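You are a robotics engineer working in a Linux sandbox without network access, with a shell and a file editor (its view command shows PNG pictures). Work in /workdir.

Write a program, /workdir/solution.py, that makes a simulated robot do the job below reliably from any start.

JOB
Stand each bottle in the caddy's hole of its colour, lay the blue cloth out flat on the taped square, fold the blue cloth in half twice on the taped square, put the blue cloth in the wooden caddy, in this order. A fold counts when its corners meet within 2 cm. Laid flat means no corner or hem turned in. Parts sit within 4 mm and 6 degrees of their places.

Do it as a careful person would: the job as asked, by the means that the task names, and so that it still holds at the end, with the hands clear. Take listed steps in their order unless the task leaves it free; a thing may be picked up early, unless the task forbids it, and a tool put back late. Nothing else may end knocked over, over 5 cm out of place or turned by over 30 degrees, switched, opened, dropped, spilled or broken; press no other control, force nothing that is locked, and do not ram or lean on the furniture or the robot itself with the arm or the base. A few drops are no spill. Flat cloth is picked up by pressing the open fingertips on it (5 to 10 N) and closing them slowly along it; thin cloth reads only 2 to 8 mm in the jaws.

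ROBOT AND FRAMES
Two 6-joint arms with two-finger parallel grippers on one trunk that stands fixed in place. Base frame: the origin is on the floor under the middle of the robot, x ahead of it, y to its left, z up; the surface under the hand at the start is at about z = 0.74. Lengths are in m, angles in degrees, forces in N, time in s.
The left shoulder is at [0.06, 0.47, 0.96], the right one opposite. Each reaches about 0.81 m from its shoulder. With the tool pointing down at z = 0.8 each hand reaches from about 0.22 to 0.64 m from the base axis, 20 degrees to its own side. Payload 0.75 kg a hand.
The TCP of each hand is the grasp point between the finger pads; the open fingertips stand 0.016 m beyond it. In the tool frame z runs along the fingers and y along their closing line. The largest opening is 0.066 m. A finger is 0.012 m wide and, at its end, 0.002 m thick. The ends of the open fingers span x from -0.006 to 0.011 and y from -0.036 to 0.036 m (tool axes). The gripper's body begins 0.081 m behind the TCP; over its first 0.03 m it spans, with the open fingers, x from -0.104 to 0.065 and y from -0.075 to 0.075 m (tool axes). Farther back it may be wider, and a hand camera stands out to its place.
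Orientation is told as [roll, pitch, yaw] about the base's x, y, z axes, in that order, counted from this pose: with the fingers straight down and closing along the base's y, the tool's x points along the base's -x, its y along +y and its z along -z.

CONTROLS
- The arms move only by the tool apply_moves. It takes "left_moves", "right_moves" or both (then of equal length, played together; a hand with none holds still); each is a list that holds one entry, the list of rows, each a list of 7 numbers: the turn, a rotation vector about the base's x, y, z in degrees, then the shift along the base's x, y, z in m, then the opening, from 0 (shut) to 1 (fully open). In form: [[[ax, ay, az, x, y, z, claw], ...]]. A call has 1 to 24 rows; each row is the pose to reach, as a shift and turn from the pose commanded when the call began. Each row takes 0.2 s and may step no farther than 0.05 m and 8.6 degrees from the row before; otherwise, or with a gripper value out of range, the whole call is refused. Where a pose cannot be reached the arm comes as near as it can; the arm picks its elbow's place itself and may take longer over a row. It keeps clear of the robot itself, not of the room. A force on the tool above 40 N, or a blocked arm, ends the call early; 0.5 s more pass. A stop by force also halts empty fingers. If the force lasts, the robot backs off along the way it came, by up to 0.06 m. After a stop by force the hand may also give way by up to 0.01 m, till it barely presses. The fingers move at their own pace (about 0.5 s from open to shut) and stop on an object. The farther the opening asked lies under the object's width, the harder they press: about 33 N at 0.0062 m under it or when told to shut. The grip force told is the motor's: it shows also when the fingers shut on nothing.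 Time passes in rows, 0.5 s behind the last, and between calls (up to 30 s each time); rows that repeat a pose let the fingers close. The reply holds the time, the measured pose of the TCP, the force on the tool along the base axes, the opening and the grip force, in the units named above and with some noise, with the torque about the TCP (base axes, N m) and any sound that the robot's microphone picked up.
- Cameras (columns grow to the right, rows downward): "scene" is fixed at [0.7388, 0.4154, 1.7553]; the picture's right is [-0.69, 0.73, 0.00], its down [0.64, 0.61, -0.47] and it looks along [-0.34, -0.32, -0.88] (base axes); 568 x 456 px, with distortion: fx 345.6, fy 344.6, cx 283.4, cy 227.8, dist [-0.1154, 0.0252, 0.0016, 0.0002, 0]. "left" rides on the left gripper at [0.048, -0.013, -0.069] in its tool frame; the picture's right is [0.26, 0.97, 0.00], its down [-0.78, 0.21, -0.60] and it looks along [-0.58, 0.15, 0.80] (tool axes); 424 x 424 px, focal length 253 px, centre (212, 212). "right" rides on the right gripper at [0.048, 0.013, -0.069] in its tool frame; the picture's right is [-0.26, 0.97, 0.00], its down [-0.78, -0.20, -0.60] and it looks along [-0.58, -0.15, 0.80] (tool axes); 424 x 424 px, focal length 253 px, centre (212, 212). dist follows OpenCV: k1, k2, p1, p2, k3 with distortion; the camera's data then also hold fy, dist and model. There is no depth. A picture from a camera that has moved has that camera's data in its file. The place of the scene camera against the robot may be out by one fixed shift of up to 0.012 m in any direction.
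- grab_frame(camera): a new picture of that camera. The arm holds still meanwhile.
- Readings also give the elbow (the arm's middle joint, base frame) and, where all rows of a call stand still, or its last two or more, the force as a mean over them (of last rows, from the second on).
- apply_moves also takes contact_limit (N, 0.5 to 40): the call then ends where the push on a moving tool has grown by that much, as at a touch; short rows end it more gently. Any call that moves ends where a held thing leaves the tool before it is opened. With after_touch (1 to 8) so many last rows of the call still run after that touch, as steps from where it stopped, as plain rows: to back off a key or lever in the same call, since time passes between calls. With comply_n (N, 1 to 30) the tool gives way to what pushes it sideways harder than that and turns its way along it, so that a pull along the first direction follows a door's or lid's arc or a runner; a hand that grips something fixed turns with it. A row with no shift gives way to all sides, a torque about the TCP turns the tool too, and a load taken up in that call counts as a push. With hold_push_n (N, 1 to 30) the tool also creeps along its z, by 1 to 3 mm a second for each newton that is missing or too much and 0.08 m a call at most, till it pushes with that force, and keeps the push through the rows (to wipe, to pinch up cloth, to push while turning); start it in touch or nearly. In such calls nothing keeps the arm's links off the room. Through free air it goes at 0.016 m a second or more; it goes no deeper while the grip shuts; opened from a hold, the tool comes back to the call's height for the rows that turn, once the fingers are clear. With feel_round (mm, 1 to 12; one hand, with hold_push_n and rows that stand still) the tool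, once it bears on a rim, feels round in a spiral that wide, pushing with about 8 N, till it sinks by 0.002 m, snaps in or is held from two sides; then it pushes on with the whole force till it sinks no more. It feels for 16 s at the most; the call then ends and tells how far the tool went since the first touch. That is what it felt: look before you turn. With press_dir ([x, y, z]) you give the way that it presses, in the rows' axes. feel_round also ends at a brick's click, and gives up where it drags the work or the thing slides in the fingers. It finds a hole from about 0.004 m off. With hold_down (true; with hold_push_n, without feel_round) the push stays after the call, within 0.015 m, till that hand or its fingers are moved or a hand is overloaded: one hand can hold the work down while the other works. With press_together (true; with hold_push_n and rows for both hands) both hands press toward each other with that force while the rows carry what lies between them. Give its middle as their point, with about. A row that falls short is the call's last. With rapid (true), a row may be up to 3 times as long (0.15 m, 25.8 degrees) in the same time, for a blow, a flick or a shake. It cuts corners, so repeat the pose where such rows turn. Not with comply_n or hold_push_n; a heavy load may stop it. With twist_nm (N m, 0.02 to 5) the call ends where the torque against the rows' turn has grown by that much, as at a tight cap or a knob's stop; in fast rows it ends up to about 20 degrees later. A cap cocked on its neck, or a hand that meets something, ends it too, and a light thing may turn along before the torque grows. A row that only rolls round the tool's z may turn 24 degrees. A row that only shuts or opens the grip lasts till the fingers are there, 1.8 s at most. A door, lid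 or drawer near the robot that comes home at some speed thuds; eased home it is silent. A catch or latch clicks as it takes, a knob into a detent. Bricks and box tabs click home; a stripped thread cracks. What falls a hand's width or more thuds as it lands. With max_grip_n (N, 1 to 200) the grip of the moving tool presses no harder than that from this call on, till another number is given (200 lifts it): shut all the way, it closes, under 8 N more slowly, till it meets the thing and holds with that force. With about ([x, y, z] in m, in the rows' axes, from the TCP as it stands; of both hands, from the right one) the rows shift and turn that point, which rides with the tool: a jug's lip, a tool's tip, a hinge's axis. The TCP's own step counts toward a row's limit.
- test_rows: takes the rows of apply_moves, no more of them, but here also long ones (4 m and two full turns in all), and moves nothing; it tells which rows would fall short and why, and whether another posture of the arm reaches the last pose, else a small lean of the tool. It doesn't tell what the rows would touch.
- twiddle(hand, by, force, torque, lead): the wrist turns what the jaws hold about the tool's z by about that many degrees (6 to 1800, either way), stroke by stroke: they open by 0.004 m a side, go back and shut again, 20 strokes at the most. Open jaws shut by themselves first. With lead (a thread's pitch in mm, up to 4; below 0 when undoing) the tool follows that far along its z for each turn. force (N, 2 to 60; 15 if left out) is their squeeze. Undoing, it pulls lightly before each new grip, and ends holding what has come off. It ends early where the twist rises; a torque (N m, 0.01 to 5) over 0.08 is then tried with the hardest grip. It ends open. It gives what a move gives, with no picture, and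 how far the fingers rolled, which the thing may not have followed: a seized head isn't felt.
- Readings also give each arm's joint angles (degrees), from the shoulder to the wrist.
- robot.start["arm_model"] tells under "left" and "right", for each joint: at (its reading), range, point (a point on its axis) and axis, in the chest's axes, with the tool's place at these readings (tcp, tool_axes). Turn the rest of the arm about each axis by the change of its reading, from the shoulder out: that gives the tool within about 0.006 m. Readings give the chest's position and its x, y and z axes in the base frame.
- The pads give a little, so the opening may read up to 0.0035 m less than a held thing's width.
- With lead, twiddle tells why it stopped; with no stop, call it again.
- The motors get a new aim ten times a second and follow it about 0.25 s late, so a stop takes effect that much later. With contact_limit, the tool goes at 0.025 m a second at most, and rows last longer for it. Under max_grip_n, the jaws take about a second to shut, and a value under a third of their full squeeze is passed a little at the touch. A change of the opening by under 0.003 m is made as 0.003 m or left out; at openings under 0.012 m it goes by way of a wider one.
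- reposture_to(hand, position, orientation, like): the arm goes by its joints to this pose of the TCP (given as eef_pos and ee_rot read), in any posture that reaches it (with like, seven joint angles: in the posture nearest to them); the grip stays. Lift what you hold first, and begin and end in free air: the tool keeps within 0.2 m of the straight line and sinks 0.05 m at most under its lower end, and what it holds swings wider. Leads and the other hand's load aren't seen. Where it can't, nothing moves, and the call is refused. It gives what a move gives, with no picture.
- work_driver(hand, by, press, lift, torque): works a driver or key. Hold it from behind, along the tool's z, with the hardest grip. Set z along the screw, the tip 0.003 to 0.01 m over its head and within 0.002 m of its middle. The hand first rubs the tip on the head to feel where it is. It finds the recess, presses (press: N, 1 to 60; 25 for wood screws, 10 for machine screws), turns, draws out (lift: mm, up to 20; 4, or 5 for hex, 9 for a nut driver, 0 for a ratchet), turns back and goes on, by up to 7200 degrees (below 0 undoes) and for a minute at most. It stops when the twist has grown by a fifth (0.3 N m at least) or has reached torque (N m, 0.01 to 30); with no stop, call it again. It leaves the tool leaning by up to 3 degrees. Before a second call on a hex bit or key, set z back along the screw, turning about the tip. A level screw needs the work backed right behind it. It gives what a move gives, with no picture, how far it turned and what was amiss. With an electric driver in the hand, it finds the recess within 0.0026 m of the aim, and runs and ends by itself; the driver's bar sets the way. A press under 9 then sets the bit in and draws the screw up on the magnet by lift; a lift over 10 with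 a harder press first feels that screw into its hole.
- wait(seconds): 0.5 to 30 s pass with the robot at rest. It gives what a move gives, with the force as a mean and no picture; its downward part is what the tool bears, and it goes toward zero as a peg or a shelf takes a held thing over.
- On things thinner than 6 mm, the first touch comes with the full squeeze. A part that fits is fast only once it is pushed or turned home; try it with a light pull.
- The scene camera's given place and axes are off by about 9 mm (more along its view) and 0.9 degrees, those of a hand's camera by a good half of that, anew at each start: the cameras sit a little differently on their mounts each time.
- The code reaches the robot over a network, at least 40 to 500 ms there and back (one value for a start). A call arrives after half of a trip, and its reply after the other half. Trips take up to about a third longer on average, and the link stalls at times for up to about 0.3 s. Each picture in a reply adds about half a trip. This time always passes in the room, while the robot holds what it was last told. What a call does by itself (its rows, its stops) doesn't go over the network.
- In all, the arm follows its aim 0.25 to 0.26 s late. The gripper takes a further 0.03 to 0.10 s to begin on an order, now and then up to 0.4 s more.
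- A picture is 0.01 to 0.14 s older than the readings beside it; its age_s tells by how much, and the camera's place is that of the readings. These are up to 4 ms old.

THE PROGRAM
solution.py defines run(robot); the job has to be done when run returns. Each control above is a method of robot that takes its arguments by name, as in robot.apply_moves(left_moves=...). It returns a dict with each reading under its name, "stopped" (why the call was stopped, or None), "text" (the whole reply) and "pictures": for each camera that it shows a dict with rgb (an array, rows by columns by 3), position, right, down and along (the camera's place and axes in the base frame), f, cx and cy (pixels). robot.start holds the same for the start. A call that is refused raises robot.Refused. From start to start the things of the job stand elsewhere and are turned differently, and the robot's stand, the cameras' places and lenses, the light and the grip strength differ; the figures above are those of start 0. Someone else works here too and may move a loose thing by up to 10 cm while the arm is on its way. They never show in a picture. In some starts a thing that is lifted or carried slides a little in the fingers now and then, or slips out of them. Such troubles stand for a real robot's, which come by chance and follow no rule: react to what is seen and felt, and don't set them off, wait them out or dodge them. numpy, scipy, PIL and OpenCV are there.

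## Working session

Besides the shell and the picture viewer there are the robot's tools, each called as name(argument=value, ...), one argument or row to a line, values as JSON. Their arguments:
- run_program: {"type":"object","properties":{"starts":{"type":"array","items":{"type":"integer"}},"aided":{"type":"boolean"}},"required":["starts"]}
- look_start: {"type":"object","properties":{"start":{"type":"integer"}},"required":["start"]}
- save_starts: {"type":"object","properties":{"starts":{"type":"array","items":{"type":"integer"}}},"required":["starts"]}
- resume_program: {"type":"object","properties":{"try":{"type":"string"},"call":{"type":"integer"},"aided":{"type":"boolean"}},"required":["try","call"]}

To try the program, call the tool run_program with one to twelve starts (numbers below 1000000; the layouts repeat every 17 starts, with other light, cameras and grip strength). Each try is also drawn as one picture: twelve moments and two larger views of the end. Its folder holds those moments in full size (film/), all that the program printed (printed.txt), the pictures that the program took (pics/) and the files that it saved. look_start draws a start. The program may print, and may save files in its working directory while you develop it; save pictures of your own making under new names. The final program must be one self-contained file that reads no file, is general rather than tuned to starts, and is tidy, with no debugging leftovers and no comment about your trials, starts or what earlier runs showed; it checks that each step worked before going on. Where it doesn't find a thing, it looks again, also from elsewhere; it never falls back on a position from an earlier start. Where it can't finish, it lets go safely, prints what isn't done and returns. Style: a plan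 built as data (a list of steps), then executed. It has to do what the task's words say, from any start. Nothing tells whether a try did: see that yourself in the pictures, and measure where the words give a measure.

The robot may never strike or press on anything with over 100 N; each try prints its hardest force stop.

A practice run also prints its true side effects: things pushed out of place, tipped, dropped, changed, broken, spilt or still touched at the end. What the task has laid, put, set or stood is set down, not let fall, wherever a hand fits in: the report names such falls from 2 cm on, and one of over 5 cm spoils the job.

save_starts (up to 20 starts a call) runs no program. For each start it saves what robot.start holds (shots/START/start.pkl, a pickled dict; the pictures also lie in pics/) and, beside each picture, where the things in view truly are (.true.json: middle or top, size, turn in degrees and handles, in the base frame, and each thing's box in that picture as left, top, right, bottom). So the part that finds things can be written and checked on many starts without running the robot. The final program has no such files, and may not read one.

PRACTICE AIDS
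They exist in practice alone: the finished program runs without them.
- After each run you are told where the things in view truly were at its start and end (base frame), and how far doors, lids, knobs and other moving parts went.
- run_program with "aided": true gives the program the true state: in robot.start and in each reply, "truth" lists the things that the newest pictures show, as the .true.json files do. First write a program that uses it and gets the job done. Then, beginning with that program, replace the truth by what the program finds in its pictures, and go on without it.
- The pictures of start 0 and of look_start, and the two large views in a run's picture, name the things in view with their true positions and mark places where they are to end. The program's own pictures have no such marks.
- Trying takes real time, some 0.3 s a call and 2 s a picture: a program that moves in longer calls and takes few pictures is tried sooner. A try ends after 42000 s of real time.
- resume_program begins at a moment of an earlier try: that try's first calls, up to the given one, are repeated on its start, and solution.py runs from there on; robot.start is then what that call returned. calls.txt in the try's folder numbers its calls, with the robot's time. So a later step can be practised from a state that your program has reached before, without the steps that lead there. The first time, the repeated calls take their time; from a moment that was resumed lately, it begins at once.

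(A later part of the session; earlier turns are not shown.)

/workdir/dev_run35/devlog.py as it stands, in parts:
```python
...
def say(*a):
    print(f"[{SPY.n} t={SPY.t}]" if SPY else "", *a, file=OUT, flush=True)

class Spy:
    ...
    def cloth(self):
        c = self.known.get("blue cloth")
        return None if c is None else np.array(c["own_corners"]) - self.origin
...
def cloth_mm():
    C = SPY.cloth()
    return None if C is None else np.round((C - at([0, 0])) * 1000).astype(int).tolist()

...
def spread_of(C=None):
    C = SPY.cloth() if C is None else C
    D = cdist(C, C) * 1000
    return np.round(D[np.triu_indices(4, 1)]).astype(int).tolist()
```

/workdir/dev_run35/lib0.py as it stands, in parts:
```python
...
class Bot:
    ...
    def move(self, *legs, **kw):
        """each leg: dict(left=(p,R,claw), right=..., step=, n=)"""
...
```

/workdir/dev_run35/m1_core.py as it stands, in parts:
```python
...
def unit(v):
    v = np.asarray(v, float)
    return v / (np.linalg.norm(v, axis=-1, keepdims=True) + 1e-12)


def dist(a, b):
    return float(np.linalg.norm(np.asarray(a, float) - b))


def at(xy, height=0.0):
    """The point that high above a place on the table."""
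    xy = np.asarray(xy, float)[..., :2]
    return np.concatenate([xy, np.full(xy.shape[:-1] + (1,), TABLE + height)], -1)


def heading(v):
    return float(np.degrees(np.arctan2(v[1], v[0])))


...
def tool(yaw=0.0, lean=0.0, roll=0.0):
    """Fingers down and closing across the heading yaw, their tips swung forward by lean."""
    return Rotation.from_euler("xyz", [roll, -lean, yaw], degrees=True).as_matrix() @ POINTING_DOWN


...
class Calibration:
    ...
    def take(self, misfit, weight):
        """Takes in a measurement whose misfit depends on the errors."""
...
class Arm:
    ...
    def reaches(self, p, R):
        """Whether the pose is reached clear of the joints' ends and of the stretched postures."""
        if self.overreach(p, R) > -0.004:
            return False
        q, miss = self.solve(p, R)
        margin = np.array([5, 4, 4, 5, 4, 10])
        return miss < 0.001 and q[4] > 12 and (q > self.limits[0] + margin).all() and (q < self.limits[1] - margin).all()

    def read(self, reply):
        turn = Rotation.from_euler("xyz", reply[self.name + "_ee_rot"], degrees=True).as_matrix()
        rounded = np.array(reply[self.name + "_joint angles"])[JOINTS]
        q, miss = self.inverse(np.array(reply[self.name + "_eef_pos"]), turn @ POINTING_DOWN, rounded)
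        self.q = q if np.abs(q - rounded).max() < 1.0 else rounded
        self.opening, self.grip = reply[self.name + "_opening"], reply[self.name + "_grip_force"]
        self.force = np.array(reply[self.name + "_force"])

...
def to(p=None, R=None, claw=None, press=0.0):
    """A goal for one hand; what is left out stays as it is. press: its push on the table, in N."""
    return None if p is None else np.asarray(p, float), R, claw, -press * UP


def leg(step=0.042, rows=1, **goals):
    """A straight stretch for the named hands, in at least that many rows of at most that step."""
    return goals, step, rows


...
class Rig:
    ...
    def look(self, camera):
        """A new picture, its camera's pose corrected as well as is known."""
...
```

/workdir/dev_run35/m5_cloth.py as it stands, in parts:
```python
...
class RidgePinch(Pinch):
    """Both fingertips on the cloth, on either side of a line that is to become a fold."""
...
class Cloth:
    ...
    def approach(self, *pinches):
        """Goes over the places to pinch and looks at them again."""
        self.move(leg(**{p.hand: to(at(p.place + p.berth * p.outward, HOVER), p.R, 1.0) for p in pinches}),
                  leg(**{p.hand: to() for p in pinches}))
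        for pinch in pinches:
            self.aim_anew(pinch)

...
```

```bash
cd /workdir/dev; sed -n 420,720p m1_core.py
```

```text
        return origin + axes @ (p + self.errors[6:9]), axes @ R

    def pose(self, q=None):
        """Where the fingertips truly are."""
        p, R = self.true_tcp(self.q if q is None else q)
        return p + R @ TIP, R

    def solve(self, p, R, q=None):
        """The motor readings (near q) that bring the fingertips to that pose, and by how much they miss it."""
        facing, offsets = self.facing(p), np.degrees(self.errors[:6])
        usual = np.array([-self.side * facing, 30, 75, 0, 70, self.side * wrap(swing_and_yaw(R)[1] - facing)])
        origin, axes = self.calibration.stand()
        goal = (p - R @ TIP - origin) @ axes - self.errors[6:9], axes.T @ R
        best = self.inverse(*goal, usual if q is None else q + offsets)
        if q is not None and best[1] > 0.003:
            best = min(best, self.inverse(*goal, usual), key=lambda found: found[1])
        return best[0] - offsets, best[1]

    def overreach(self, p, R):
        return dist(p + R @ self.wrist, self.shoulder) - SPAN

    def eased(self, p, R):
        """The axes R, tilted outward just as far as the arm's length needs."""
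        across = np.r_[along(self.facing(p) - 90), 0]

        def excess(angle):
            return self.overreach(p, exp_rot(across * angle) @ R)

        if excess(0.0) <= 0:
            return R
        return exp_rot(across * (brentq(excess, 0.0, 1.0, xtol=1e-4) if excess(1.0) < 0 else 1.0)) @ R

    def facing(self, p):
        return heading(np.asarray(p)[:2] - self.shoulder[:2])

    def yaw_of(self, p, R):
        """The hand's heading, counted so that it never passes the wrist's end."""
        return self.facing(p) + wrap(swing_and_yaw(R)[1] - self.facing(p))

    def reaches(self, p, R):
        """Whether the pose is reached clear of the joints' ends and of the stretched postures."""
        if self.overreach(p, R) > -0.004:
            return False
        q, miss = self.solve(p, R)
        margin = np.array([5, 4, 4, 5, 4, 10])
        return miss < 0.001 and q[4] > 12 and (q > self.limits[0] + margin).all() and (q < self.limits[1] - margin).all()

    def read(self, reply):
        turn = Rotation.from_euler("xyz", reply[self.name + "_ee_rot"], degrees=True).as_matrix()
        rounded = np.array(reply[self.name + "_joint angles"])[JOINTS]
        q, miss = self.inverse(np.array(reply[self.name + "_eef_pos"]), turn @ POINTING_DOWN, rounded)
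        self.q = q if np.abs(q - rounded).max() < 1.0 else rounded
        self.opening, self.grip = reply[self.name + "_opening"], reply[self.name + "_grip_force"]
        self.force = np.array(reply[self.name + "_force"])

    def resume(self):
        """Takes the present posture as the one that was asked for."""
        self.wanted, self.drag, self.push = self.q.copy(), np.zeros(6), np.zeros(3)
        self.told = self.forward(self.q + SAG)[:2]
        self.aim = self.pose()

    def order(self, p, R, push):
        """The TCP pose to command for a fingertip pose, allowing for sag, friction and a push."""
        q = self.solve(p, self.eased(p, R), self.wanted)[0]
        self.drag = np.clip(self.drag + (q - self.wanted) / 0.08, -1, 1)
        self.wanted, self.aim, self.push = q, (p, R), push
        give = self.forward(q)[2][:3].T @ push / STIFFNESS
        return self.forward(np.clip(q + SAG + FRICTION * self.drag + give, *(self.limits + [[0.5], [-0.5]])))[:2]

    def learn_offset(self):
        """In free air, what the arm is off by shows where its command truly lies."""
        found = self.wanted + 0.9 * (self.q - self.wanted)
        (p, R), (p_wanted, R_wanted) = self.forward(found)[:2], self.forward(self.wanted)[:2]
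        self.told, self.wanted = (self.told[0] + p - p_wanted, R @ R_wanted.T @ self.told[1]), found

    def camera(self):
        p, R = self.true_tcp(self.q)
        return p + R @ (self.mount[0] + self.errors[9:12]), R @ exp_rot(self.errors[12:]) @ self.mount[1]

    def tips_in_picture(self, view, points=TIP_CORNERS):
        local = (points * [1, self.side, 1] - self.mount[0] - self.errors[9:12]) @ exp_rot(self.errors[12:]) @ self.mount[1]
        return local[:, :2] / local[:, 2:] * view.focal + view.centre


def between(a, b, shares, turn=None):
    """Waypoints (p, R, claw, push) on the straight way from a to b; the hand turns the short way or by turn."""
    (swing, yaw), (last_swing, last_yaw) = swing_and_yaw(a[1]), swing_and_yaw(b[1])
    turn = wrap(last_yaw - yaw) if turn is None else turn
    return [(a[0] + (b[0] - a[0]) * s, exp_rot(swing + (last_swing - swing) * s) @ tool(yaw + turn * s),
             a[2] + (b[2] - a[2]) * s, a[3] + (b[3] - a[3]) * s) for s in shares]


def to(p=None, R=None, claw=None, press=0.0):
    """A goal for one hand; what is left out stays as it is. press: its push on the table, in N."""
    return None if p is None else np.asarray(p, float), R, claw, -press * UP


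def leg(step=0.042, rows=1, **goals):
    """A straight stretch for the named hands, in at least that many rows of at most that step."""
    return goals, step, rows


def resting(hand):
    return to([-0.12, SIDE[hand] * 0.42, TABLE + 0.32], tool(-SIDE[hand] * 45), 1.0)


class Rig:
    """The robot with both its arms and its cameras."""

    def __init__(self, robot):
        self.robot = robot
        self.calibration = Calibration()
        self.arms = {hand: Arm(hand, robot.start, self.calibration) for hand in HANDS}
        self.square_found, self.moves, self.time = False, 0, 0.0

    def route(self, legs):
        hands = [hand for hand in HANDS if any(hand in goals for goals, _, _ in legs)]
        now = {h: (*self.arms[h].aim, self.arms[h].claw, self.arms[h].push) for h in hands}
        paths = {h: [] for h in hands}
        for goals, step, rows in legs:
            ends = {h: tuple(old if new is None else new for old, new in zip(now[h], goals.get(h, now[h])))
                    for h in hands}
            turns = {h: self.arms[h].yaw_of(*ends[h][:2]) - self.arms[h].yaw_of(*now[h][:2]) for h in hands}
            for h in hands:
                angle = max(abs(turns[h]), turn_between(ends[h][1], now[h][1]))
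                rows = max(rows, dist(ends[h][0], now[h][0]) / step, angle / 7.4)
            rows = int(np.ceil(rows))
            for h in hands:
                paths[h] += between(now[h], ends[h], np.arange(1, rows + 1) / rows, turns[h])
            now = ends
        return paths

    def commands(self, paths):
        """Rows {hand: (p, R, claw, 0)} of commanded poses, none farther apart than a row may step."""
        rows = [{h: (*self.arms[h].told, self.arms[h].claw, 0) for h in paths}]
        for waypoints in zip(*paths.values()):
            last = rows[-1]
            row = {h: (*self.arms[h].order(p, R, push), claw, 0) for h, (p, R, claw, push) in zip(paths, waypoints)}
            parts = max(max(dist(row[h][0], last[h][0]) / 0.0495, turn_between(row[h][1], last[h][1]) / 8.55) for h in row)
            parts = max(1, int(np.ceil(parts)))
            pieces = {h: between(last[h], row[h], np.arange(1, parts + 1) / parts) for h in row}
            rows += [{h: pieces[h][k] for h in row} for k in range(parts)]
        return rows[1:]

    def move(self, *legs, free=True, **options):
        """Plays the legs. free: the hands end in free air."""
        self.follow(self.route(legs), free, **options)

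    def follow(self, paths, free, **options):
        rows = self.commands(paths)
        self.moves += 1
        for first in range(0, len(rows), 24):
            part = rows[first:first + 24]
            moves = {}
            for hand in paths:
                p0, R0 = self.arms[hand].told
                moves[hand + "_moves"] = [[[*np.degrees(log_rot(R @ R0.T)).tolist(), *(p - p0).tolist(),
                                            float(np.clip(claw, 0, 1))] for p, R, claw, _ in (row[hand] for row in part)]]
            reply = self.robot.apply_moves(**moves, **options)
            self.time = reply["t"]
            for arm in self.arms.values():
                arm.read(reply)
            for hand in paths:
                p, R, self.arms[hand].claw, _ = part[-1][hand]
                self.arms[hand].told = (p, R)
            if reply["stopped"] or "out of reach" in reply["text"]:
                for hand in paths:
                    self.arms[hand].resume()
                raise Stopped(reply["stopped"] or "a pose is out of reach")
        for hand in paths:
            if free and not self.arms[hand].push.any():
                self.arms[hand].learn_offset()

    def come_anew(self, **goals):
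        """Comes down on the goals from a little above, so that the joints' friction acts as it did before."""
        aside = {}
        for hand, (p, R, _, _) in goals.items():
            arm = self.arms[hand]
            aside[hand] = to(*arm.pose(arm.solve(p + 0.009 * UP, arm.eased(p, R), arm.wanted)[0] + SLACK))
        self.move(leg(rows=2, **aside), leg(rows=2, **goals))

    def settle(self, hands, tolerance=0.002, upright=0.003):
        """Works off what the hands still miss their aim by."""
        for _ in range(3):
            misses = {h: self.arms[h].pose()[0] - self.arms[h].aim[0] for h in hands}
            say("      settle", {h: np.round(m * 1000, 1).tolist() for h, m in misses.items()})  #dev
            off = [h for h, miss in misses.items() if np.hypot(*miss[:2]) > tolerance or abs(miss[2]) > upright]
            if not off:
                return
            self.come_anew(**{h: to(*self.arms[h].aim) for h in off})

    def press(self, forces):
        """Presses the fingertips down from just over the table; gives for each hand the push to ask for."""
        asked = dict(forces)
        for _ in range(4):
            self.move(leg(rows=2, **{h: to(press=asked[h]) for h in forces}), leg(**{h: to(press=asked[h]) for h in forces}))
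            lacking = {h: force + FRICTION_FORCE - self.arms[h].force[2] for h, force in forces.items()}
            say("press", asked, {h: (self.arms[h].force.tolist(), round(self.arms[h].pose()[0][2] - TABLE, 4)) for h in forces})  #dev
            if all(-5 < lack < 2 for lack in lacking.values()):
                break
            asked = {h: float(np.clip(asked[h] + 0.8 * lacking[h], 1, force + 11)) for h, force in forces.items()}
        return asked

    def rest(self):
        """Lifts both hands and takes them aside."""
        if self.square_found:
            self.move(leg(**{h: to(at(arm.aim[0], max(0.2, arm.aim[0][2] - TABLE))) for h, arm in self.arms.items()}),
                      leg(**{hand: resting(hand) for hand in HANDS}))

    def is_resting(self):
        return all(dist(arm.pose()[0], resting(hand)[0]) < 0.05 for hand, arm in self.arms.items())

    def look(self, camera):
        """A new picture, its camera's pose corrected as well as is known."""
        view = View(self.robot.grab_frame(camera=camera)["pictures"][camera])
        if camera == "scene":
            origin, axes = self.calibration.stand()
            view.p, view.R = origin + axes @ view.p, axes @ view.R
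            if self.square_found:
                register(view, 0.03, 0.04)
            return view
        arm = self.arms[camera]
        if not arm.mount_known and arm.opening > JAW - 0.001:
            self.calibrate_mount(arm, view)
        view.clear = self.clear_of_fingers(arm, view)
        view.p, view.R = arm.camera()
        if self.square_found:
            arm.calibrations += self.calibrate_arm(arm, view)
        view.tool = arm.pose()  #dev
        return view

    def find_square(self, camera):
        """Looks for the taped square, from whose middle all positions are told from then on."""
        found = search_square(self.look(camera))
        if found:
            centre, yaw = found
            self.calibration.rough_stand = np.array([-centre @ along(yaw), -centre @ along(yaw + 90), -np.radians(yaw)])
            self.square_found = True
            for arm in self.arms.values():
                arm.aim = arm.pose(arm.wanted)
        return self.square_found

    def get_bearings(self):
        """Finds the taped square and calibrates both arms on it."""
        for hand in HANDS:
            self.look(hand)
        if not self.square_found and not any(self.find_square(camera) for camera in ("scene", *HANDS)):
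            self.move(leg(**{hand: to([0.3, SIDE[hand] * 0.25, TABLE + 0.35], tool(-SIDE[hand] * 70), 1.0) for hand in HANDS}))
            raise Trouble("the taped square is not to be seen")
        for place, height, yaw, lean in (((-0.08, 0.21), 0.35, -90, 10), ((0.0, 0.2), 0.24, -90, 0), ((-0.12, 0.16), 0.25, -20, 0)):
            self.move(leg(**{h: to(at(np.array(place) * [1, SIDE[h]], height), tool(SIDE[h] * yaw, lean), 1.0) for h in HANDS}),
                      leg(left=to(), right=to()))
            for hand in HANDS:
                self.look(hand)
        say("calibrated", [(a.calibrations, a.mount_known) for a in self.arms.values()], self.calibration.stand()[0])  #dev
        self.move(leg(left=resting("left")))

    def has_bearings(self):
        return all(arm.calibrations > 0 for arm in self.arms.values())

    def calibrate_mount(self, arm, view):
        """The open fingertips in the picture tell how the camera sits on the hand."""
        tips = find_fingertips(view, arm.side, arm.tips_in_picture(view))
        if tips is None:
            return
        fit, before = self.calibration, self.calibration.state()
        fit.take(lambda: (arm.tips_in_picture(view) - tips).ravel(), np.eye(8))
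        arm.mount_known = np.abs(arm.tips_in_picture(view) - tips).max() < 2.5
        if not arm.mount_known:
            fit.errors, fit.evidence, fit.information = before

    def calibrate_arm(self, arm, view):
        """The tape in the picture tells where the hand truly is; gives whether it showed well enough."""
        doubt = np.diag(np.linalg.inv(self.calibration.information))[arm.share]
        information = register(view, *((0.02, 0.08) if doubt[3:5].sum() > np.radians(1.5) ** 2 else (0.004, 0.012)))
        if information is None:
            return False
        scatter = np.diag(np.repeat([0.0007, 0.002], 3) ** 2)

        def misfit():
            p, R = arm.camera()
            return np.r_[p - view.p, log_rot(R @ view.R.T)]

        self.calibration.take(misfit, information @ np.linalg.inv(np.eye(6) + scatter @ information))
        trust = np.linalg.inv(scatter)
        change = np.linalg.solve(information + trust, trust @ misfit())
        view.p, view.R = view.p + change[:3], exp_rot(change[3:]) @ view.R
        return True

    @staticmethod
    def clear_of_fingers(arm, view):
        """One where the hand's own fingers do not hide the view."""
        clear = np.ones(view.rgb.shape[:2], np.float32)
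        for sign in (-1, 1):
            inner = arm.opening / 2 - 0.001
            section = [(0.011, 0.003, 0.017), (-0.003, 0.003, 0.017), (0.021, 0.022, -0.024), (-0.016, 0.02, -0.06)]
            points = np.array([[x, sign * (inner + y), z] for x, thick, z in section for y in (0, thick)]
                              + [[0.024, sign * (inner + 0.05), -0.03], [-0.016, sign * (inner + 0.05), -0.06]])
            hull = cv2.convexHull(np.round(arm.tips_in_picture(view, points)).astype(np.int32))
            cv2.fillConvexPoly(clear, hull, 0)
        return clear
```

```bash
cd /workdir/runs; ls | sed 's/_start.*//' | uniq -c | tail -12; grep -m1 -H "DONE fold the cloth in half$" 034_start*/out.txt 035_start*/out.txt | sed 's/out.txt://' ; cat ../dev/q.sh ../dev/rq.py; ls ../dev/r*.py; cat ../dev/e15.py
```

```text
      1 024
      1 025
     12 026
      1 027
     12 028
      6 029
      1 030
      1 031
     12 032
     12 033
     12 034
     12 035
034_start64/[233 t=399.9] DONE fold the cloth in half
034_start66/[115 t=189.1] DONE fold the cloth in half
034_start67/[218 t=420.8] DONE fold the cloth in half
034_start68/[250 t=404.6] DONE fold the cloth in half
034_start70/[235 t=381.4] DONE fold the cloth in half
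034_start71/[154 t=298.3] DONE fold the cloth in half
034_start74/[247 t=397.5] DONE fold the cloth in half
035_start76/[256 t=450.4] DONE fold the cloth in half
035_start77/[195 t=302.5] DONE fold the cloth in half
035_start78/[262 t=439.2] DONE fold the cloth in half
035_start80/[232 t=355.2] DONE fold the cloth in half
035_start81/[254 t=470.3] DONE fold the cloth in half
035_start82/[603 t=1028.4] DONE fold the cloth in half
035_start83/[255 t=434.9] DONE fold the cloth in half
035_start84/[263 t=463.3] DONE fold the cloth in half
035_start85/[252 t=429.0] DONE fold the cloth in half
035_start86/[272 t=448.5] DONE fold the cloth in half
035_start87/[381 t=672.2] DONE fold the cloth in half
#!/bin/bash
# q.sh START FOLDER CALL 'code' : queue a job
f=/workdir/tmp/queue/s$1_$(date +%s%N).py
printf 'rig, bottles, cloth = resumed(robot, "%s", %s)\n%s\n' "$2" "$3" "$4" > $f
@harness
def run(robot):
    import glob
    for f in sorted(glob.glob(f"/workdir/tmp/queue/s{START}_*.py")):
        try:
            os.rename(f, "job.py")
        except OSError:
            continue
        break
    code = open("job.py").read()
    say("JOB", time.strftime("%H:%M:%S"), code.strip().replace("\n", " ; "))
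    exec(code, globals(), dict(robot=robot))
../dev/r1.py
../dev/r10.py
../dev/r1a.py
../dev/r2.py
../dev/r3.py
../dev/r4.py
../dev/r5.py
../dev/r6.py
../dev/r7.py
../dev/rq.py
import json
def probe(cloth, order, rng, out):
    rig, arm = cloth.rig, cloth.arms["left"]
    C = lambda: SPY.cloth()[order]          # LT, LB, RB, RT
    c = C()
    a = unit((c[0] + c[1] - c[2] - c[3])[:2]); way = along(heading(a) - 90)
    for _ in range(50):
        k = dict(s=rng.choice([-1, 1]) * rng.uniform(0.03, 0.072), width=rng.uniform(0.039, 0.066), inset=rng.uniform(0.014, 0.034), lean=int(rng.choice([0, 15, 30])),
                 force=float(rng.choice([3, 7, 12, 18])), rows=int(rng.choice([1, 3, 6, 12])), roll=float(rng.choice([-1, 0, 0, 1])), sweep=int(rng.choice([-1, 0, 0, 0, 1])), deep=bool(rng.random() < 0.25))
        share = 0.5 + k["s"] / dist(c[0], c[3])
        top, bottom = (c[3] + share * (c[0] - c[3]))[:2], (c[2] + share * (c[1] - c[2]))[:2]
        edge = top + max(0.0, (bottom - top) @ way) * way
        p = RidgePinch(arm, edge, -way, (k["inset"], k["width"]), heading(way), k["lean"], 2)
        p.R = tilted(p.R, heading(a), k["roll"])
        if arm.reaches(at(p.place), p.R) and p.shape[p.shape[:, 2] < TABLE + 0.11, 0].min() > -0.243:
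            break
    else:
        raise Trouble("no probe")
    def goal(height=0.0, stroke=0.0, push=0.0):
        return dict(left=to(at(p.place - k["sweep"] * stroke / 2 * a, LAYER + height), p.R, (p.opening - stroke) / JAW, push))
    def note(tag):
        rig.look("left", tag)
        k[tag] = dict(n=SPY.n, C=np.round(C() * 1000, 1).tolist(), p=np.round(arm.pose()[0] * 1000, 2).tolist(), R=np.round(arm.pose()[1], 4).tolist(), op=arm.opening, grip=arm.grip, F=arm.force.tolist(), T=list(SPY.last["left_torque"]))
    rig.move(leg(0.03, **goal(0.02)), leg(0.01, **goal(0.007)))
    rig.settle(["left"], 0.003)
    rig.move(leg(**goal()), leg(rows=2, **goal(push=k["force"])), leg(rows=2, **goal(push=k["force"])), free=False)
    note("p0")
    stroke = 0.018
    cloth.move(leg(rows=k["rows"], **goal(0, stroke, k["force"])), leg(rows=2, **goal(0, stroke, k["force"])), free=False, max_grip_n=200)
    note("p1")
    if k["deep"]:
        cloth.move(leg(rows=k["rows"], **goal(0, 2 * stroke - 0.004, k["force"])), leg(rows=2, **goal(0, 2 * stroke - 0.004, k["force"])), free=False)
        note("p2")
    cloth.move(leg(rows=k["rows"] * (1 + k["deep"]), **goal(push=k["force"])), leg(rows=2, **goal(push=k["force"])), leg(0.015, **goal(0.025)), free=False)
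    note("p3")
    k["a"] = a.tolist()
    print(json.dumps(k, default=float), file=out, flush=True)
    c = C()
    return max(dist(c[0, :2], c[1, :2]), dist(c[2, :2], c[3, :2]))

@harness
def run(robot):
    t0 = time.time()
    TUNE.update(pics=False, loose=0.012, hem_forces=[7.0, 10.0], force=[7.0, 13.0], ridge=[0, 0, 1], bite=[0.034, 0.044])
    rig, mishaps = Rig(robot), (Trouble, robot.Refused)
    plan, rng, out = make_plan(rig), np.random.default_rng(START), open("probes.jsonl", "w")
    bottles, cloth = plan[1].is_done.__self__, plan[2].is_done.__self__
    limit = 4300
    in_time = lambda: time.time() - t0 < limit
    execute(plan[:1], mishaps, in_time)
    bottles.all_stand()
    rig.rest()
    if execute(plan[2:4], mishaps, lambda: time.time() - t0 < limit - 600):
        return
    A = np.array([e for e in SPY.log if e["n"] <= SPY.fold_at][-1]["truth"]["blue cloth"].get("own_corners", 0)) - SPY.origin
    near, far = np.argsort(A[:, 0])[:2], np.argsort(A[:, 0])[2:]
    near, far = near[np.argsort(-A[near, 1])], far[np.argsort(-A[far, 1])]
    order = [near[0], far[0], far[1], near[1]]
    rig.move(leg(right=resting("right")), leg(left=to(at([-0.09, 0], 0.1), tool(-22, 15))))
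    for i in range(3 if os.environ.get("V") else 30):
        try:
            drift = probe(cloth, order, rng, out)
        except mishaps as mishap:
            say("MISHAP probe", mishap); drift = 0
            with suppress(*mishaps):
                rig.move(leg(0.015, left=to(at(rig.arms["left"].aim[0], 0.04))))
        say("PROBE", i, round(drift * 1000))
        if drift > 0.035 or not in_time():
            break
    SPY.save()
    TUNE.update(pics=True, loose=0.03)
    cloth.misses = 0
    execute([plan[4]._replace(tries=1, builds_on_last=False), plan[5]._replace(tries=1, builds_on_last=False)], mishaps, lambda: time.time() - t0 < limit + 500)
```

```bash
cd /workdir/runs; grep -H -E "CORNER|IRON|COUNTER|FLIP" 035_start8[0-7]/out.txt | sed -E 's/035_start//; s/\/out.txt:\[[0-9]+ t=([0-9]+)\.?[0-9]*\]/ \1/; s/[{}'"'"']//g; s/: /=/g; s/,//g' | grep -v -E "CORNER k=. i=. gap=[0-9] back=-?[0-9] z=[0-6]$" | cut -c1-90
```

```text
80 736 CORNER k=1 i=1 gap=47 back=42 z=13
80 742 IRON right lean 30 turn 0 hold 2
80 762 IRONED k=1 i=1 gap=42 back=50 z=12
80 762 COUNTER right lean 8 w 0.024 share 0.55 back False
80 776 COUNTERED k=1 i=1 gap=40 back=50 z=14
80 815 CORNER k=0 i=1 gap=14 back=15 z=11
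80 821 IRON right lean -24 turn 0 hold 2
80 840 IRONED k=0 i=1 gap=8 back=4 z=10
80 840 COUNTER right lean 0 w 0.024 share 0.55 back True
80 855 COUNTERED k=0 i=1 gap=9 back=4 z=8
80 855 CORNER k=2 i=3 gap=12 back=10 z=13
80 862 IRON left lean -24 turn 0 hold 2
80 878 IRONED k=2 i=3 gap=10 back=5 z=13
80 878 COUNTER left lean 0 w 0.034 share 0.55 back False
80 896 COUNTERED k=2 i=3 gap=11 back=5 z=10
80 1271 CORNER k=1 i=1 gap=45 back=48 z=12
80 1279 IRON right lean 30 turn 0 hold 20
80 1296 IRONED k=1 i=1 gap=44 back=49 z=12
80 1296 COUNTER right lean 8 w 0.024 share 0.3 back False
80 1313 COUNTERED k=1 i=1 gap=42 back=48 z=13
80 1313 CORNER k=3 i=3 gap=11 back=8 z=1
81 387 CORNER k=2 i=3 gap=17 back=15 z=23
81 395 IRON left lean 30 turn -22 hold 2
81 413 IRONED k=2 i=3 gap=8 back=4 z=13
81 413 COUNTER left lean 8 w 0.024 share 0.3 back False
81 431 COUNTERED k=2 i=3 gap=10 back=7 z=7
81 721 CORNER k=1 i=1 gap=12 back=-3 z=1
81 732 CORNER k=3 i=3 gap=14 back=5 z=13
81 740 IRON left lean -24 turn 0 hold 2
81 759 IRONED k=3 i=3 gap=10 back=2 z=12
81 759 COUNTER left lean 0 w 0.024 share 0.55 back True
81 784 COUNTERED k=3 i=3 gap=8 back=0 z=6
81 1080 CORNER k=1 i=1 gap=8 back=-3 z=7
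81 1080 CORNER k=3 i=3 gap=9 back=0 z=7
82 747 CORNER k=2 i=3 gap=47 back=52 z=2
82 758 FLIP True
82 824 CORNER k=0 i=1 gap=14 back=10 z=1
82 833 CORNER k=2 i=3 gap=19 back=17 z=24
82 841 IRON left lean 30 turn -22 hold 20
82 865 IRONED k=2 i=3 gap=16 back=13 z=24
82 865 COUNTER left lean 8 w 0.034 share 0.55 back True
82 887 COUNTERED k=2 i=3 gap=10 back=-1 z=6
82 887 CORNER k=3 i=0 gap=6 back=-2 z=8
82 887 COUNTER left lean 0 w 0.034 share 0.55 back True
82 911 COUNTERED k=3 i=0 gap=8 back=-2 z=7
82 911 FLIP True
82 945 CORNER k=1 i=1 gap=15 back=14 z=10
82 952 IRON right lean 30 turn 22 hold 20
82 976 IRONED k=1 i=1 gap=11 back=3 z=9
82 976 COUNTER right lean 8 w 0.034 share 0.55 back True
82 994 COUNTERED k=1 i=1 gap=14 back=9 z=6
82 1306 CORNER k=1 i=3 gap=12 back=14 z=18
82 1316 IRON right lean 30 turn 0 hold 2
82 1330 IRONED k=1 i=3 gap=4 back=2 z=12
82 1330 COUNTER right lean 8 w 0.034 share 0.55 back False
82 1353 COUNTERED k=1 i=3 gap=13 back=7 z=1
82 1353 CORNER k=2 i=0 gap=15 back=0 z=1
82 1363 CORNER k=3 i=1 gap=19 back=16 z=9
82 1370 IRON right lean 30 turn 0 hold 2
82 1382 IRONED k=3 i=1 gap=13 back=8 z=7
83 312 CORNER k=0 i=1 gap=13 back=13 z=10
83 319 IRON right lean -24 turn 0 hold 20
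83 338 IRONED k=0 i=1 gap=12 back=14 z=10
83 338 COUNTER right lean 0 w 0.024 share 0.55 back False
83 354 COUNTERED k=0 i=1 gap=9 back=7 z=8
83 354 CORNER k=2 i=3 gap=13 back=17 z=22
83 362 IRON left lean 30 turn -22 hold 2
83 379 IRONED k=2 i=3 gap=13 back=17 z=23
83 379 COUNTER left lean 8 w 0.024 share 0.3 back True
83 397 COUNTERED k=2 i=3 gap=5 back=5 z=11
83 397 CORNER k=3 i=0 gap=7 back=0 z=7
83 644 CORNER k=0 i=1 gap=16 back=9 z=10
83 651 IRON right lean -24 turn 0 hold 2
83 666 IRONED k=0 i=1 gap=12 back=9 z=10
83 666 COUNTER right lean 0 w 0.024 share 0.3 back True
83 687 COUNTERED k=0 i=1 gap=7 back=4 z=9
83 687 CORNER k=2 i=3 gap=30 back=40 z=18
83 694 IRON left lean 30 turn -22 hold 20
83 715 IRONED k=2 i=3 gap=28 back=40 z=19
83 715 COUNTER left lean 8 w 0.024 share 0.3 back False
83 732 COUNTERED k=2 i=3 gap=25 back=31 z=23
83 732 CORNER k=3 i=0 gap=5 back=2 z=9
83 739 IRON left lean -24 turn 0 hold 2
83 757 IRONED k=3 i=0 gap=4 back=1 z=7
83 1065 CORNER k=0 i=3 gap=9 back=4 z=15
83 1072 IRON right lean -24 turn 0 hold 2
83 1087 IRONED k=0 i=3 gap=8 back=6 z=15
83 1087 COUNTER right lean 0 w 0.034 share 0.55 back False
83 1105 COUNTERED k=0 i=3 gap=14 back=9 z=1
83 1105 CORNER k=1 i=0 gap=7 back=1 z=8
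83 1105 COUNTER right lean 0 w 0.024 share 0.3 back False
83 1124 COUNTERED k=1 i=0 gap=9 back=5 z=6
83 1124 CORNER k=2 i=1 gap=12 back=12 z=10
83 1131 IRON left lean 30 turn -22 hold 20
83 1155 IRONED k=2 i=1 gap=12 back=14 z=10
83 1155 COUNTER left lean 8 w 0.024 share 0.55 back False
83 1179 COUNTERED k=2 i=1 gap=14 back=17 z=11
83 1377 CORNER k=0 i=3 gap=12 back=2 z=4
83 1387 CORNER k=2 i=1 gap=12 back=3 z=8
83 1397 COUNTER left lean 8 w 0.034 share 0.3 back False
83 1420 COUNTERED k=2 i=1 gap=12 back=4 z=4
84 370 CORNER k=2 i=1 gap=9 back=10 z=24
84 380 IRON left lean 30 turn -22 hold 2
84 394 IRONED k=2 i=1 gap=4 back=2 z=11
84 394 COUNTER left lean 16 w 0.034 share 0.3 back False
84 413 COUNTERED k=2 i=1 gap=11 back=4 z=1
84 413 CORNER k=3 i=0 gap=11 back=-1 z=1
84 918 CORNER k=1 i=1 gap=40 back=57 z=5
84 933 CORNER k=2 i=0 gap=3 back=1 z=10
84 941 IRON left lean 30 turn -45 hold 20
84 963 IRONED k=2 i=0 gap=5 back=0 z=1
84 963 CORNER k=3 i=3 gap=15 back=6 z=1
84 974 FLIP True
84 1015 CORNER k=2 i=3 gap=17 back=21 z=12
84 1022 IRON left lean 30 turn -22 hold 2
84 1044 IRONED k=2 i=3 gap=16 back=20 z=12
84 1044 COUNTER left lean 8 w 0.034 share 0.3 back False
84 1064 COUNTERED k=2 i=3 gap=22 back=20 z=11
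85 341 CORNER k=1 i=1 gap=10 back=1 z=14
85 348 IRON right lean 30 turn 22 hold 20
85 372 IRONED k=1 i=1 gap=7 back=-2 z=10
85 372 COUNTER right lean 16 w 0.024 share 0.55 back True
85 391 COUNTERED k=1 i=1 gap=11 back=-3 z=3
85 1030 CORNER k=0 i=0 gap=5 back=-2 z=8
85 1030 COUNTER right lean 0 w 0.024 share 0.3 back False
85 1051 COUNTERED k=0 i=0 gap=8 back=2 z=4
85 1051 CORNER k=1 i=1 gap=15 back=18 z=12
85 1058 IRON right lean 30 turn 22 hold 20
85 1080 IRONED k=1 i=1 gap=10 back=8 z=14
85 1080 COUNTER right lean 8 w 0.024 share 0.3 back False
85 1101 COUNTERED k=1 i=1 gap=14 back=12 z=11
86 300 CORNER k=2 i=0 gap=5 back=3 z=8
86 300 COUNTER left lean 8 w 0.034 share 0.55 back True
86 321 COUNTERED k=2 i=0 gap=7 back=1 z=3
86 321 CORNER k=3 i=1 gap=9 back=1 z=12
86 328 IRON left lean -24 turn 0 hold 2
86 343 IRONED k=3 i=1 gap=6 back=2 z=12
86 343 COUNTER left lean 0 w 0.034 share 0.3 back True
86 360 COUNTERED k=3 i=1 gap=5 back=-3 z=6
86 405 CORNER k=2 i=1 gap=10 back=-3 z=1
86 1111 CORNER k=2 i=3 gap=13 back=5 z=4
87 827 CORNER k=1 i=1 gap=12 back=9 z=14
87 834 IRON right lean 30 turn 22 hold 2
87 854 IRONED k=1 i=1 gap=9 back=9 z=14
87 854 COUNTER right lean 8 w 0.034 share 0.3 back True
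87 872 COUNTERED k=1 i=1 gap=6 back=0 z=8
87 872 CORNER k=2 i=0 gap=5 back=-1 z=10
87 879 IRON left lean 30 turn -22 hold 20
87 903 IRONED k=2 i=0 gap=5 back=1 z=14
87 903 COUNTER left lean 16 w 0.034 share 0.3 back True
87 920 COUNTERED k=2 i=0 gap=4 back=5 z=6
87 920 CORNER k=3 i=3 gap=11 back=11 z=12
87 927 IRON left lean -24 turn 0 hold 2
87 942 IRONED k=3 i=3 gap=10 back=10 z=12
87 942 COUNTER left lean 0 w 0.024 share 0.55 back False
87 966 COUNTERED k=3 i=3 gap=10 back=7 z=7
87 1150 CORNER k=1 i=1 gap=10 back=6 z=11
87 1158 IRON right lean 30 turn 22 hold 2
87 1175 IRONED k=1 i=1 gap=8 back=5 z=9
87 1175 COUNTER right lean 8 w 0.034 share 0.55 back True
87 1198 COUNTERED k=1 i=1 gap=11 back=7 z=5
87 1198 CORNER k=3 i=3 gap=8 back=6 z=10
87 1205 IRON left lean -24 turn 0 hold 2
87 1220 IRONED k=3 i=3 gap=7 back=3 z=10
87 1220 COUNTER left lean 0 w 0.034 share 0.55 back True
87 1237 COUNTERED k=3 i=3 gap=8 back=2 z=6
```

```bash
cd /workdir/dev; cat build.py; cat > t80.py <<'E'
exec("".join(open(f).read() for f in ["m1_core.py"]))
def dense(p,R,op):
    fingers = [(x * (0.0085 + 0.15 * h), y * (op / 2 + thick), h) for h in np.arange(0, 0.09, 0.01) for x in (-1,0, 1) for y in (-1, 1) for thick in (0, 0.003 + 0.5 * h)]
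    camera = product((0.03, 0.05, 0.07), (-0.03, 0, 0.03), (0.068,0.09))
    body = product(np.linspace(-0.108, 0.061, 18), np.linspace(-0.075, 0.075, 7), (0.097, 0.107,0.117,0.127))
    wrist = product((-0.05, 0, 0.05), (-0.05, 0, 0.05), (0.14,0.16, 0.19, 0.22, 0.25))
    return p + (np.array([*fingers, *camera, *body, *wrist]) * [1, 1, -1]) @ R.T
for ll,lr in ((17,0),(22,-8),(30,-8),(40,-8),(50,-8),(30,-16),(40,0),(50,0)):
    print(ll,lr,[ [round(1000*cdist(dense(at([0,0],hl),tool(0,ll),0.03),dense(at([d,0],h),tool(0,lr),0.004)).min()) for d in (0.088,0.078)] for hl,h in ((0,0),(0,0.025),(0,0.045),(0,0.07),(0.02,0.07))])
E
python3 t80.py
```

```text
import sys,glob,os,shutil
os.chdir('/workdir/dev')
parts=sorted(glob.glob('m[0-9]_*.py'))
if sys.argv[1:] and sys.argv[1]!='final': parts+=['devlog.py']+sys.argv[1:]
src='\n\n'.join(open(p).read().rstrip('\n')+'\n' for p in parts)
if sys.argv[1:]==['final']: src=''.join(l for l in src.splitlines(True) if not l.rstrip().endswith('#dev'))
compile(src,'solution.py','exec')
open('../solution.py','w').write(src); print(parts,len(src.split('\n')),'lines')
17 0 [[1, 1], [1, 1], [1, 1], [1, 2], [0, 0]]
22 -8 [[2, 1], [3, 1], [0, 2], [1, 3], [2, 3]]
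30 -8 [[4, 2], [3, 2], [2, 1], [4, 2], [1, 1]]
40 -8 [[27, 18], [23, 13], [11, 1], [8, 4], [12, 5]]
50 -8 [[51, 42], [42, 34], [36, 26], [33, 23], [36, 26]]
30 -16 [[19, 9], [7, 2], [5, 2], [4, 5], [3, 1]]
40 0 [[18, 8], [7, 3], [6, 3], [5, 1], [4, 5]]
50 0 [[37, 28], [32, 22], [25, 16], [24, 15], [23, 14]]
```

```bash
cd /workdir/dev; cat > r11.py <<'E'
def halved_axes(cloth):
    outline = cloth.outline()
    middles = (outline.box + np.roll(outline.box, 1, 0)) / 2
    ends = middles[::2] if dist(*middles[::2]) < dist(*middles[1::2]) else middles[1::2]
    hems, fold = sorted(ends, key=lambda end: end @ [1, -1])
    return hems, fold, unit(fold - hems), outline

def pressed(p):
    p.narrow, p.rise, p.most = 0.013, 0.0, 0.009
    return p

def spine_take(cloth, w=0.039, inset=0.02, lean=-8):
    hems, fold, way, outline = halved_axes(cloth)
    right = pressed(RidgePinch(cloth.arms["right"], fold, way, (inset, w), heading(way), lean, 2))
    say("SPINE", np.round(hems, 3), np.round(fold, 3), round(heading(way)), right.arm.reaches(at(right.place), right.R), cloth_mm())
    cloth.move(leg(left=to(at(hems - 0.04 * way, 0.12), tool(heading(way), 30), 1.0)))
    cloth.approach(right)
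    cloth.take(right)
    return hems, fold, way, outline, right

def staged(cloth, heights=(0.026, 0.045, 0.07, 0.1, 0.14, 0.18), **k):
    hems, fold, way, outline, right = spine_take(cloth, **k)
    cloth.move(leg(left=to(at(hems - 0.035 * way, 0.035), tool(heading(way), 30), 1.0)))
    for h in heights:
        cloth.move(leg(0.015, right=to(at(right.place, h)), left=to(at(hems - 0.035 * way, max(0.035, h - 0.07)))), leg(rows=2, right=to()))
        cloth.rig.look("left", f"l{round(h*1000)}"); cloth.rig.look("scene", f"s{round(h*1000)}")
        say("STAGE", h, cloth_mm(), spread_of(), right.arm.opening)
    return hems, fold, way, outline, right
E
mkdir -p ../tmp/queue; rm -f ../tmp/queue/*; ./q.sh 66 034_start66 115 'staged(cloth)'; python3 build.py r11.py rq.py; grep -B6 -A1 -m1 "DONE fold the cloth in half$" ../runs/034_start66/out.txt | cut -c1-220
```

```text
['m1_core.py', 'm2_see_bottles.py', 'm3_see_cloth.py', 'm4_bottles.py', 'm5_cloth.py', 'm6_plan.py', 'devlog.py', 'r11.py', 'rq.py'] 2299 lines
[105 t=166.6] press {'left': 7.0, 'right': 7.0} {'left': ([-4.7, 3.7, 11.0], np.float64(0.0022)), 'right': ([-1.0, -2.2, 13.9], np.float64(0.0024))}
[107 t=171.3]    shut left lean 16 op 2.6 grip 14.5 off [ 2.2 -2.3  2.2] slid [ 0.5 -0.3] F 11.0 11.6
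[107 t=171.3]    shut right lean 16 op 2.6 grip 13.9 off [2.  0.5 2.4] slid [ 0.3 -0.1] F 13.9 13.7
[111 t=184.0]    set [[-162, -128, 1], [-62, 128, 1], [-60, 123, 19], [-162, -128, 4]] [275, 272, 3, 19, 275, 271] tilt [[-20.0, -14.0], [-15.0, 24.0]]
[115 t=189.1] SURVEY open 0.53 [[-162, -128, 1], [-62, 128, 1], [-60, 123, 19], [-162, -128, 4]] area 0.49 [[129, 277], -22, [8, 8, 4, 5]]
[115 t=189.1]    excess [2, 1] [1.  1.6] fill 0.965 gaps [8. 8. 4. 5.]
[115 t=189.1] DONE fold the cloth in half
[117 t=195.4]       settle {'left': [1.7, -4.6, 3.4]}
```

resume_program(
  try="034_start66",
  call=115,
  aided=true,
)

```text
start 66: the program ran to its end; ended at 211 s after 15 calls; force stops 0; side effects: kit towel is still touched; picture: runs/036_start66/film.png
truly, at the start (base frame, m): white squeeze bottle middle [0.272, -0.4, 0.794], turned -113.0 degrees; violet squeeze bottle middle [0.293, -0.238, 0.794], turned -23.0 degrees; teal squeeze bottle middle [0.356, -0.541, 0.794], turned 86.0 degrees; black squeeze bottle middle [0.291, -0.303, 0.794], turned 178.0 degrees; blue cloth middle [0.6, 0.326, 0.761], its own corners [[0.62, 0.335, 0.741], [0.66, 0.24, 0.766], [0.644, 0.33, 0.785], [0.509, 0.393, 0.741]], 25% lying open; taped square top [0.432, 0.0, 0.74], turned -90.0 degrees; wooden caddy top [0.475, -0.35, 0.745], turned -90.0 degrees; wooden caddy middle [0.447, -0.35, 0.756], turned -90.0 degrees; yellow t-shirt middle [0.367, 0.338, 0.762], its own corners (two of the hem, then the upper outer ends) [[0.344, 0.389, 0.743], [0.373, 0.334, 0.742], [0.305, 0.306, 0.741], [0.482, 0.382, 0.741]], the middle of its top edge [0.402, 0.293, 0.742], 22% lying open
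truly, at the end (base frame, m): white squeeze bottle middle [0.272, -0.4, 0.794], turned -113.0 degrees; violet squeeze bottle middle [0.293, -0.238, 0.794], turned -23.0 degrees; teal squeeze bottle middle [0.356, -0.541, 0.794], turned 86.0 degrees; black squeeze bottle middle [0.291, -0.303, 0.794], turned 178.0 degrees; blue cloth middle [0.381, -0.026, 0.745], its own corners [[0.288, -0.132, 0.741], [0.382, 0.115, 0.741], [0.383, 0.11, 0.758], [0.288, -0.133, 0.744]], 47% lying open; taped square top [0.432, 0.0, 0.74], turned -90.0 degrees; wooden caddy top [0.475, -0.35, 0.745], turned -90.0 degrees; wooden caddy middle [0.447, -0.35, 0.756], turned -90.0 degrees; yellow t-shirt middle [0.367, 0.338, 0.762], its own corners (two of the hem, then the upper outer ends) [[0.344, 0.389, 0.743], [0.373, 0.334, 0.742], [0.305, 0.306, 0.741], [0.482, 0.382, 0.741]], the middle of its top edge [0.402, 0.293, 0.742], 22% lying open; folded yellow t-shirt middle [0.753, -0.11, 0.75], turned -91.0 degrees; folded yellow t-shirt middle [0.755, -0.113, 0.771], turned -89.0 degrees
EXCEPTION
```

```bash
cd /workdir/dev; cut -c1-200 ../runs/036_start66/out.txt | tail -30; cat t40.py
```

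```text
[0 t=189.3] JOB 21:26:33 rig, bottles, cloth = resumed(robot, "034_start66", 115) ; staged(cloth)
[4 t=191.7] SURVEY open 0.53 [[-162, -128, 1], [-62, 128, 1], [-60, 123, 19], [-162, -128, 4]] area 0.49 [[129, 277], -22, [8, 8, 4, 5]]
[4 t=191.7] SPINE [-0.113  0.002] [ 0.006 -0.046] -22 True [[-162, -128, 1], [-62, 128, 1], [-60, 123, 19], [-162, -128, 4]]
[7 t=198.9]    edge shift right [-0.002]
[8 t=200.7]       settle {'right': [-1.7, -0.3, -0.1]}
[9 t=202.1]       settle {'right': [0.9, 0.0, -0.4]}
[11 t=204.0] press {'right': 7.0} {'right': ([1.8, -0.3, 14.0], np.float64(0.0023))}
[13 t=208.5]    shut right lean -8 op 4.4 grip 14.0 off [ 1.1 -0.   2.3] slid [-0.5  0.3] F 14.0 13.4
[15 t=210.9]     ["left hand out of reach, approached as far as the arm can: row 3 (row 3: the arm would meet the robot's body; short by 0.005 m and 0.0 degrees)"]
[15 t=210.9] Traceback (most recent call last):
  File "solution.py", line 2215, in run
    body(spy)
    ~~~~^^^^^
  File "solution.py", line 2298, in run
    exec(code, globals(), dict(robot=robot))
    ~~~~^^^^^^^^^^^^^^^^^^^^^^^^^^^^^^^^^^^^
  File "<string>", line 2, in <module>
  File "solution.py", line 2279, in staged
    cloth.move(leg(left=to(at(hems - 0.035 * way, 0.035), tool(heading(way), 30), 1.0)))
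    ~~~~~~~~~~^^^^^^^^^^^^^^^^^^^^^^^^^^^^^^^^^^^^^^^^^^^^^^^^^^^^^^^^^^^^^^^^^^^^^^^^^^
  File "solution.py", line 1653, in move
    return self.rig.follow(paths, free, **options)
           ~~~~~~~~~~~~~~~^^^^^^^^^^^^^^^^^^^^^^^^
  File "solution.py", line 588, in follow
    raise Stopped(reply["stopped"] or "a pose is out of reach")
<run_path>.Stopped: a pose is out of reach

[15 t=210.9] real seconds 163
from dl import *
# t40.py run:start:n,n ... cols size  -> raw pictures
ims=[]
for a in sys.argv[1:-2]:
    r,s,ns=a.split(':'); L=load(r,s)
    for n in ns.split(','):
        for e in L:
            if str(e['n'])==n or e['tag']==n:
                im=draw(e,'raw',f'{r}/{s}'); ims.append(cv2.resize(im,None,fx=2,fy=2,interpolation=cv2.INTER_CUBIC))
save(ims,int(sys.argv[-2]),int(sys.argv[-1]))
```

```bash
cd /workdir/dev; sed -i 's/hems - 0.035 \* way, 0.035), tool(heading(way), 30)/hems - 0.02 * way, 0.05), tool(heading(way), 28)/; s/hems - 0.035 \* way, max(0.035, h - 0.07)/hems - 0.02 * way, max(0.05, h - 0.07)/' r11.py; ./q.sh 66 034_start66 115 'staged(cloth, (0.026, 0.045, 0.07, 0.1, 0.14))'; python3 build.py r11.py rq.py
```

```text
['m1_core.py', 'm2_see_bottles.py', 'm3_see_cloth.py', 'm4_bottles.py', 'm5_cloth.py', 'm6_plan.py', 'devlog.py', 'r11.py', 'rq.py'] 2299 lines
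```

resume_program(
  try="034_start66",
  call=115,
  aided=true,
)

```text
start 66: the program ran to its end; ended at 219 s after 30 calls; force stops 0; side effects: kit towel is still touched; picture: runs/037_start66/film.png
truly, at the start (base frame, m): white squeeze bottle middle [0.272, -0.4, 0.794], turned -113.0 degrees; violet squeeze bottle middle [0.293, -0.238, 0.794], turned -23.0 degrees; teal squeeze bottle middle [0.356, -0.541, 0.794], turned 86.0 degrees; black squeeze bottle middle [0.291, -0.303, 0.794], turned 178.0 degrees; blue cloth middle [0.6, 0.326, 0.761], its own corners [[0.62, 0.335, 0.741], [0.66, 0.24, 0.766], [0.644, 0.33, 0.785], [0.509, 0.393, 0.741]], 25% lying open; taped square top [0.432, 0.0, 0.74], turned -90.0 degrees; wooden caddy top [0.475, -0.35, 0.745], turned -90.0 degrees; wooden caddy middle [0.447, -0.35, 0.756], turned -90.0 degrees; yellow t-shirt middle [0.367, 0.338, 0.762], its own corners (two of the hem, then the upper outer ends) [[0.344, 0.389, 0.743], [0.373, 0.334, 0.742], [0.305, 0.306, 0.741], [0.482, 0.382, 0.741]], the middle of its top edge [0.402, 0.293, 0.742], 22% lying open
truly, at the end (base frame, m): violet squeeze bottle middle [0.293, -0.238, 0.794], turned -23.0 degrees; teal squeeze bottle middle [0.356, -0.541, 0.794], turned 86.0 degrees; black squeeze bottle middle [0.291, -0.303, 0.794], turned 178.0 degrees; blue cloth middle [0.407, -0.027, 0.812], its own corners [[0.376, -0.065, 0.741], [0.407, 0.01, 0.741], [0.387, 0.01, 0.744], [0.361, -0.041, 0.741]], 15% lying open; taped square top [0.432, 0.0, 0.74], turned -90.0 degrees; wooden caddy top [0.475, -0.35, 0.745], turned -90.0 degrees; yellow t-shirt middle [0.367, 0.338, 0.762], its own corners (two of the hem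, then the upper outer ends) [[0.344, 0.389, 0.743], [0.373, 0.334, 0.742], [0.305, 0.306, 0.741], [0.482, 0.382, 0.741]], the middle of its top edge [0.402, 0.293, 0.742], 22% lying open; wooden caddy middle [0.447, -0.35, 0.756], turned -90.0 degrees; folded yellow t-shirt middle [0.755, -0.113, 0.771], turned -89.0 degrees; folded yellow t-shirt middle [0.753, -0.11, 0.75], turned -91.0 degrees
```

```bash
cd /workdir/dev; d=$(ls -d ../runs/*_start66 | tail -1); echo $d; cut -c1-200 $d/out.txt | tail -12; r=$(basename $d | cut -c1-3); python3 t40.py $r:66:l26,l45,l70,l100,l140 3 500
```

```text
../runs/037_start66
[7 t=198.8]    edge shift right [-0.002]
[8 t=200.6]       settle {'right': [-0.5, 0.4, 0.1]}
[10 t=202.6] press {'right': 7.0} {'right': ([4.5, 3.3, 13.1], np.float64(0.0024))}
[11 t=205.0] STOPPED stopped in row 5 (right hand): the held thing left the tool; the commanded pose is now the measured one
[11 t=205.0]     ['stopped in row 5 (right hand): the held thing left the tool; the commanded pose is now the measured one']
[13 t=207.8]    shut right lean -8 op 2.4 grip 15.2 off [1.9 2.3 2.4] slid [-3.  -3.7] F 13.1 7.7
[18 t=211.2] STAGE 0.026 [[-136, -134, 1], [-38, 114, 1], [-37, 107, 17], [-134, -134, 3]] [267, 261, 3, 17, 266, 260] 0.0022
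[21 t=213.1] STAGE 0.045 [[-131, -129, 1], [-37, 108, 1], [-36, 101, 17], [-129, -129, 3]] [255, 249, 3, 17, 254, 248] 0.0022
[24 t=214.9] STAGE 0.07 [[-123, -114, 1], [-37, 93, 1], [-37, 84, 18], [-121, -115, 3]] [224, 217, 3, 19, 224, 217] 0.0022
[27 t=216.7] STAGE 0.1 [[-103, -90, 1], [-48, 60, 1], [-50, 52, 18], [-101, -90, 3]] [160, 153, 3, 19, 159, 152] 0.0022
[30 t=218.7] STAGE 0.14 [[-56, -65, 1], [-25, 10, 1], [-45, 10, 4], [-71, -41, 1]] [81, 76, 28, 20, 69, 57] 0.0022
[30 t=218.7] real seconds 373
```

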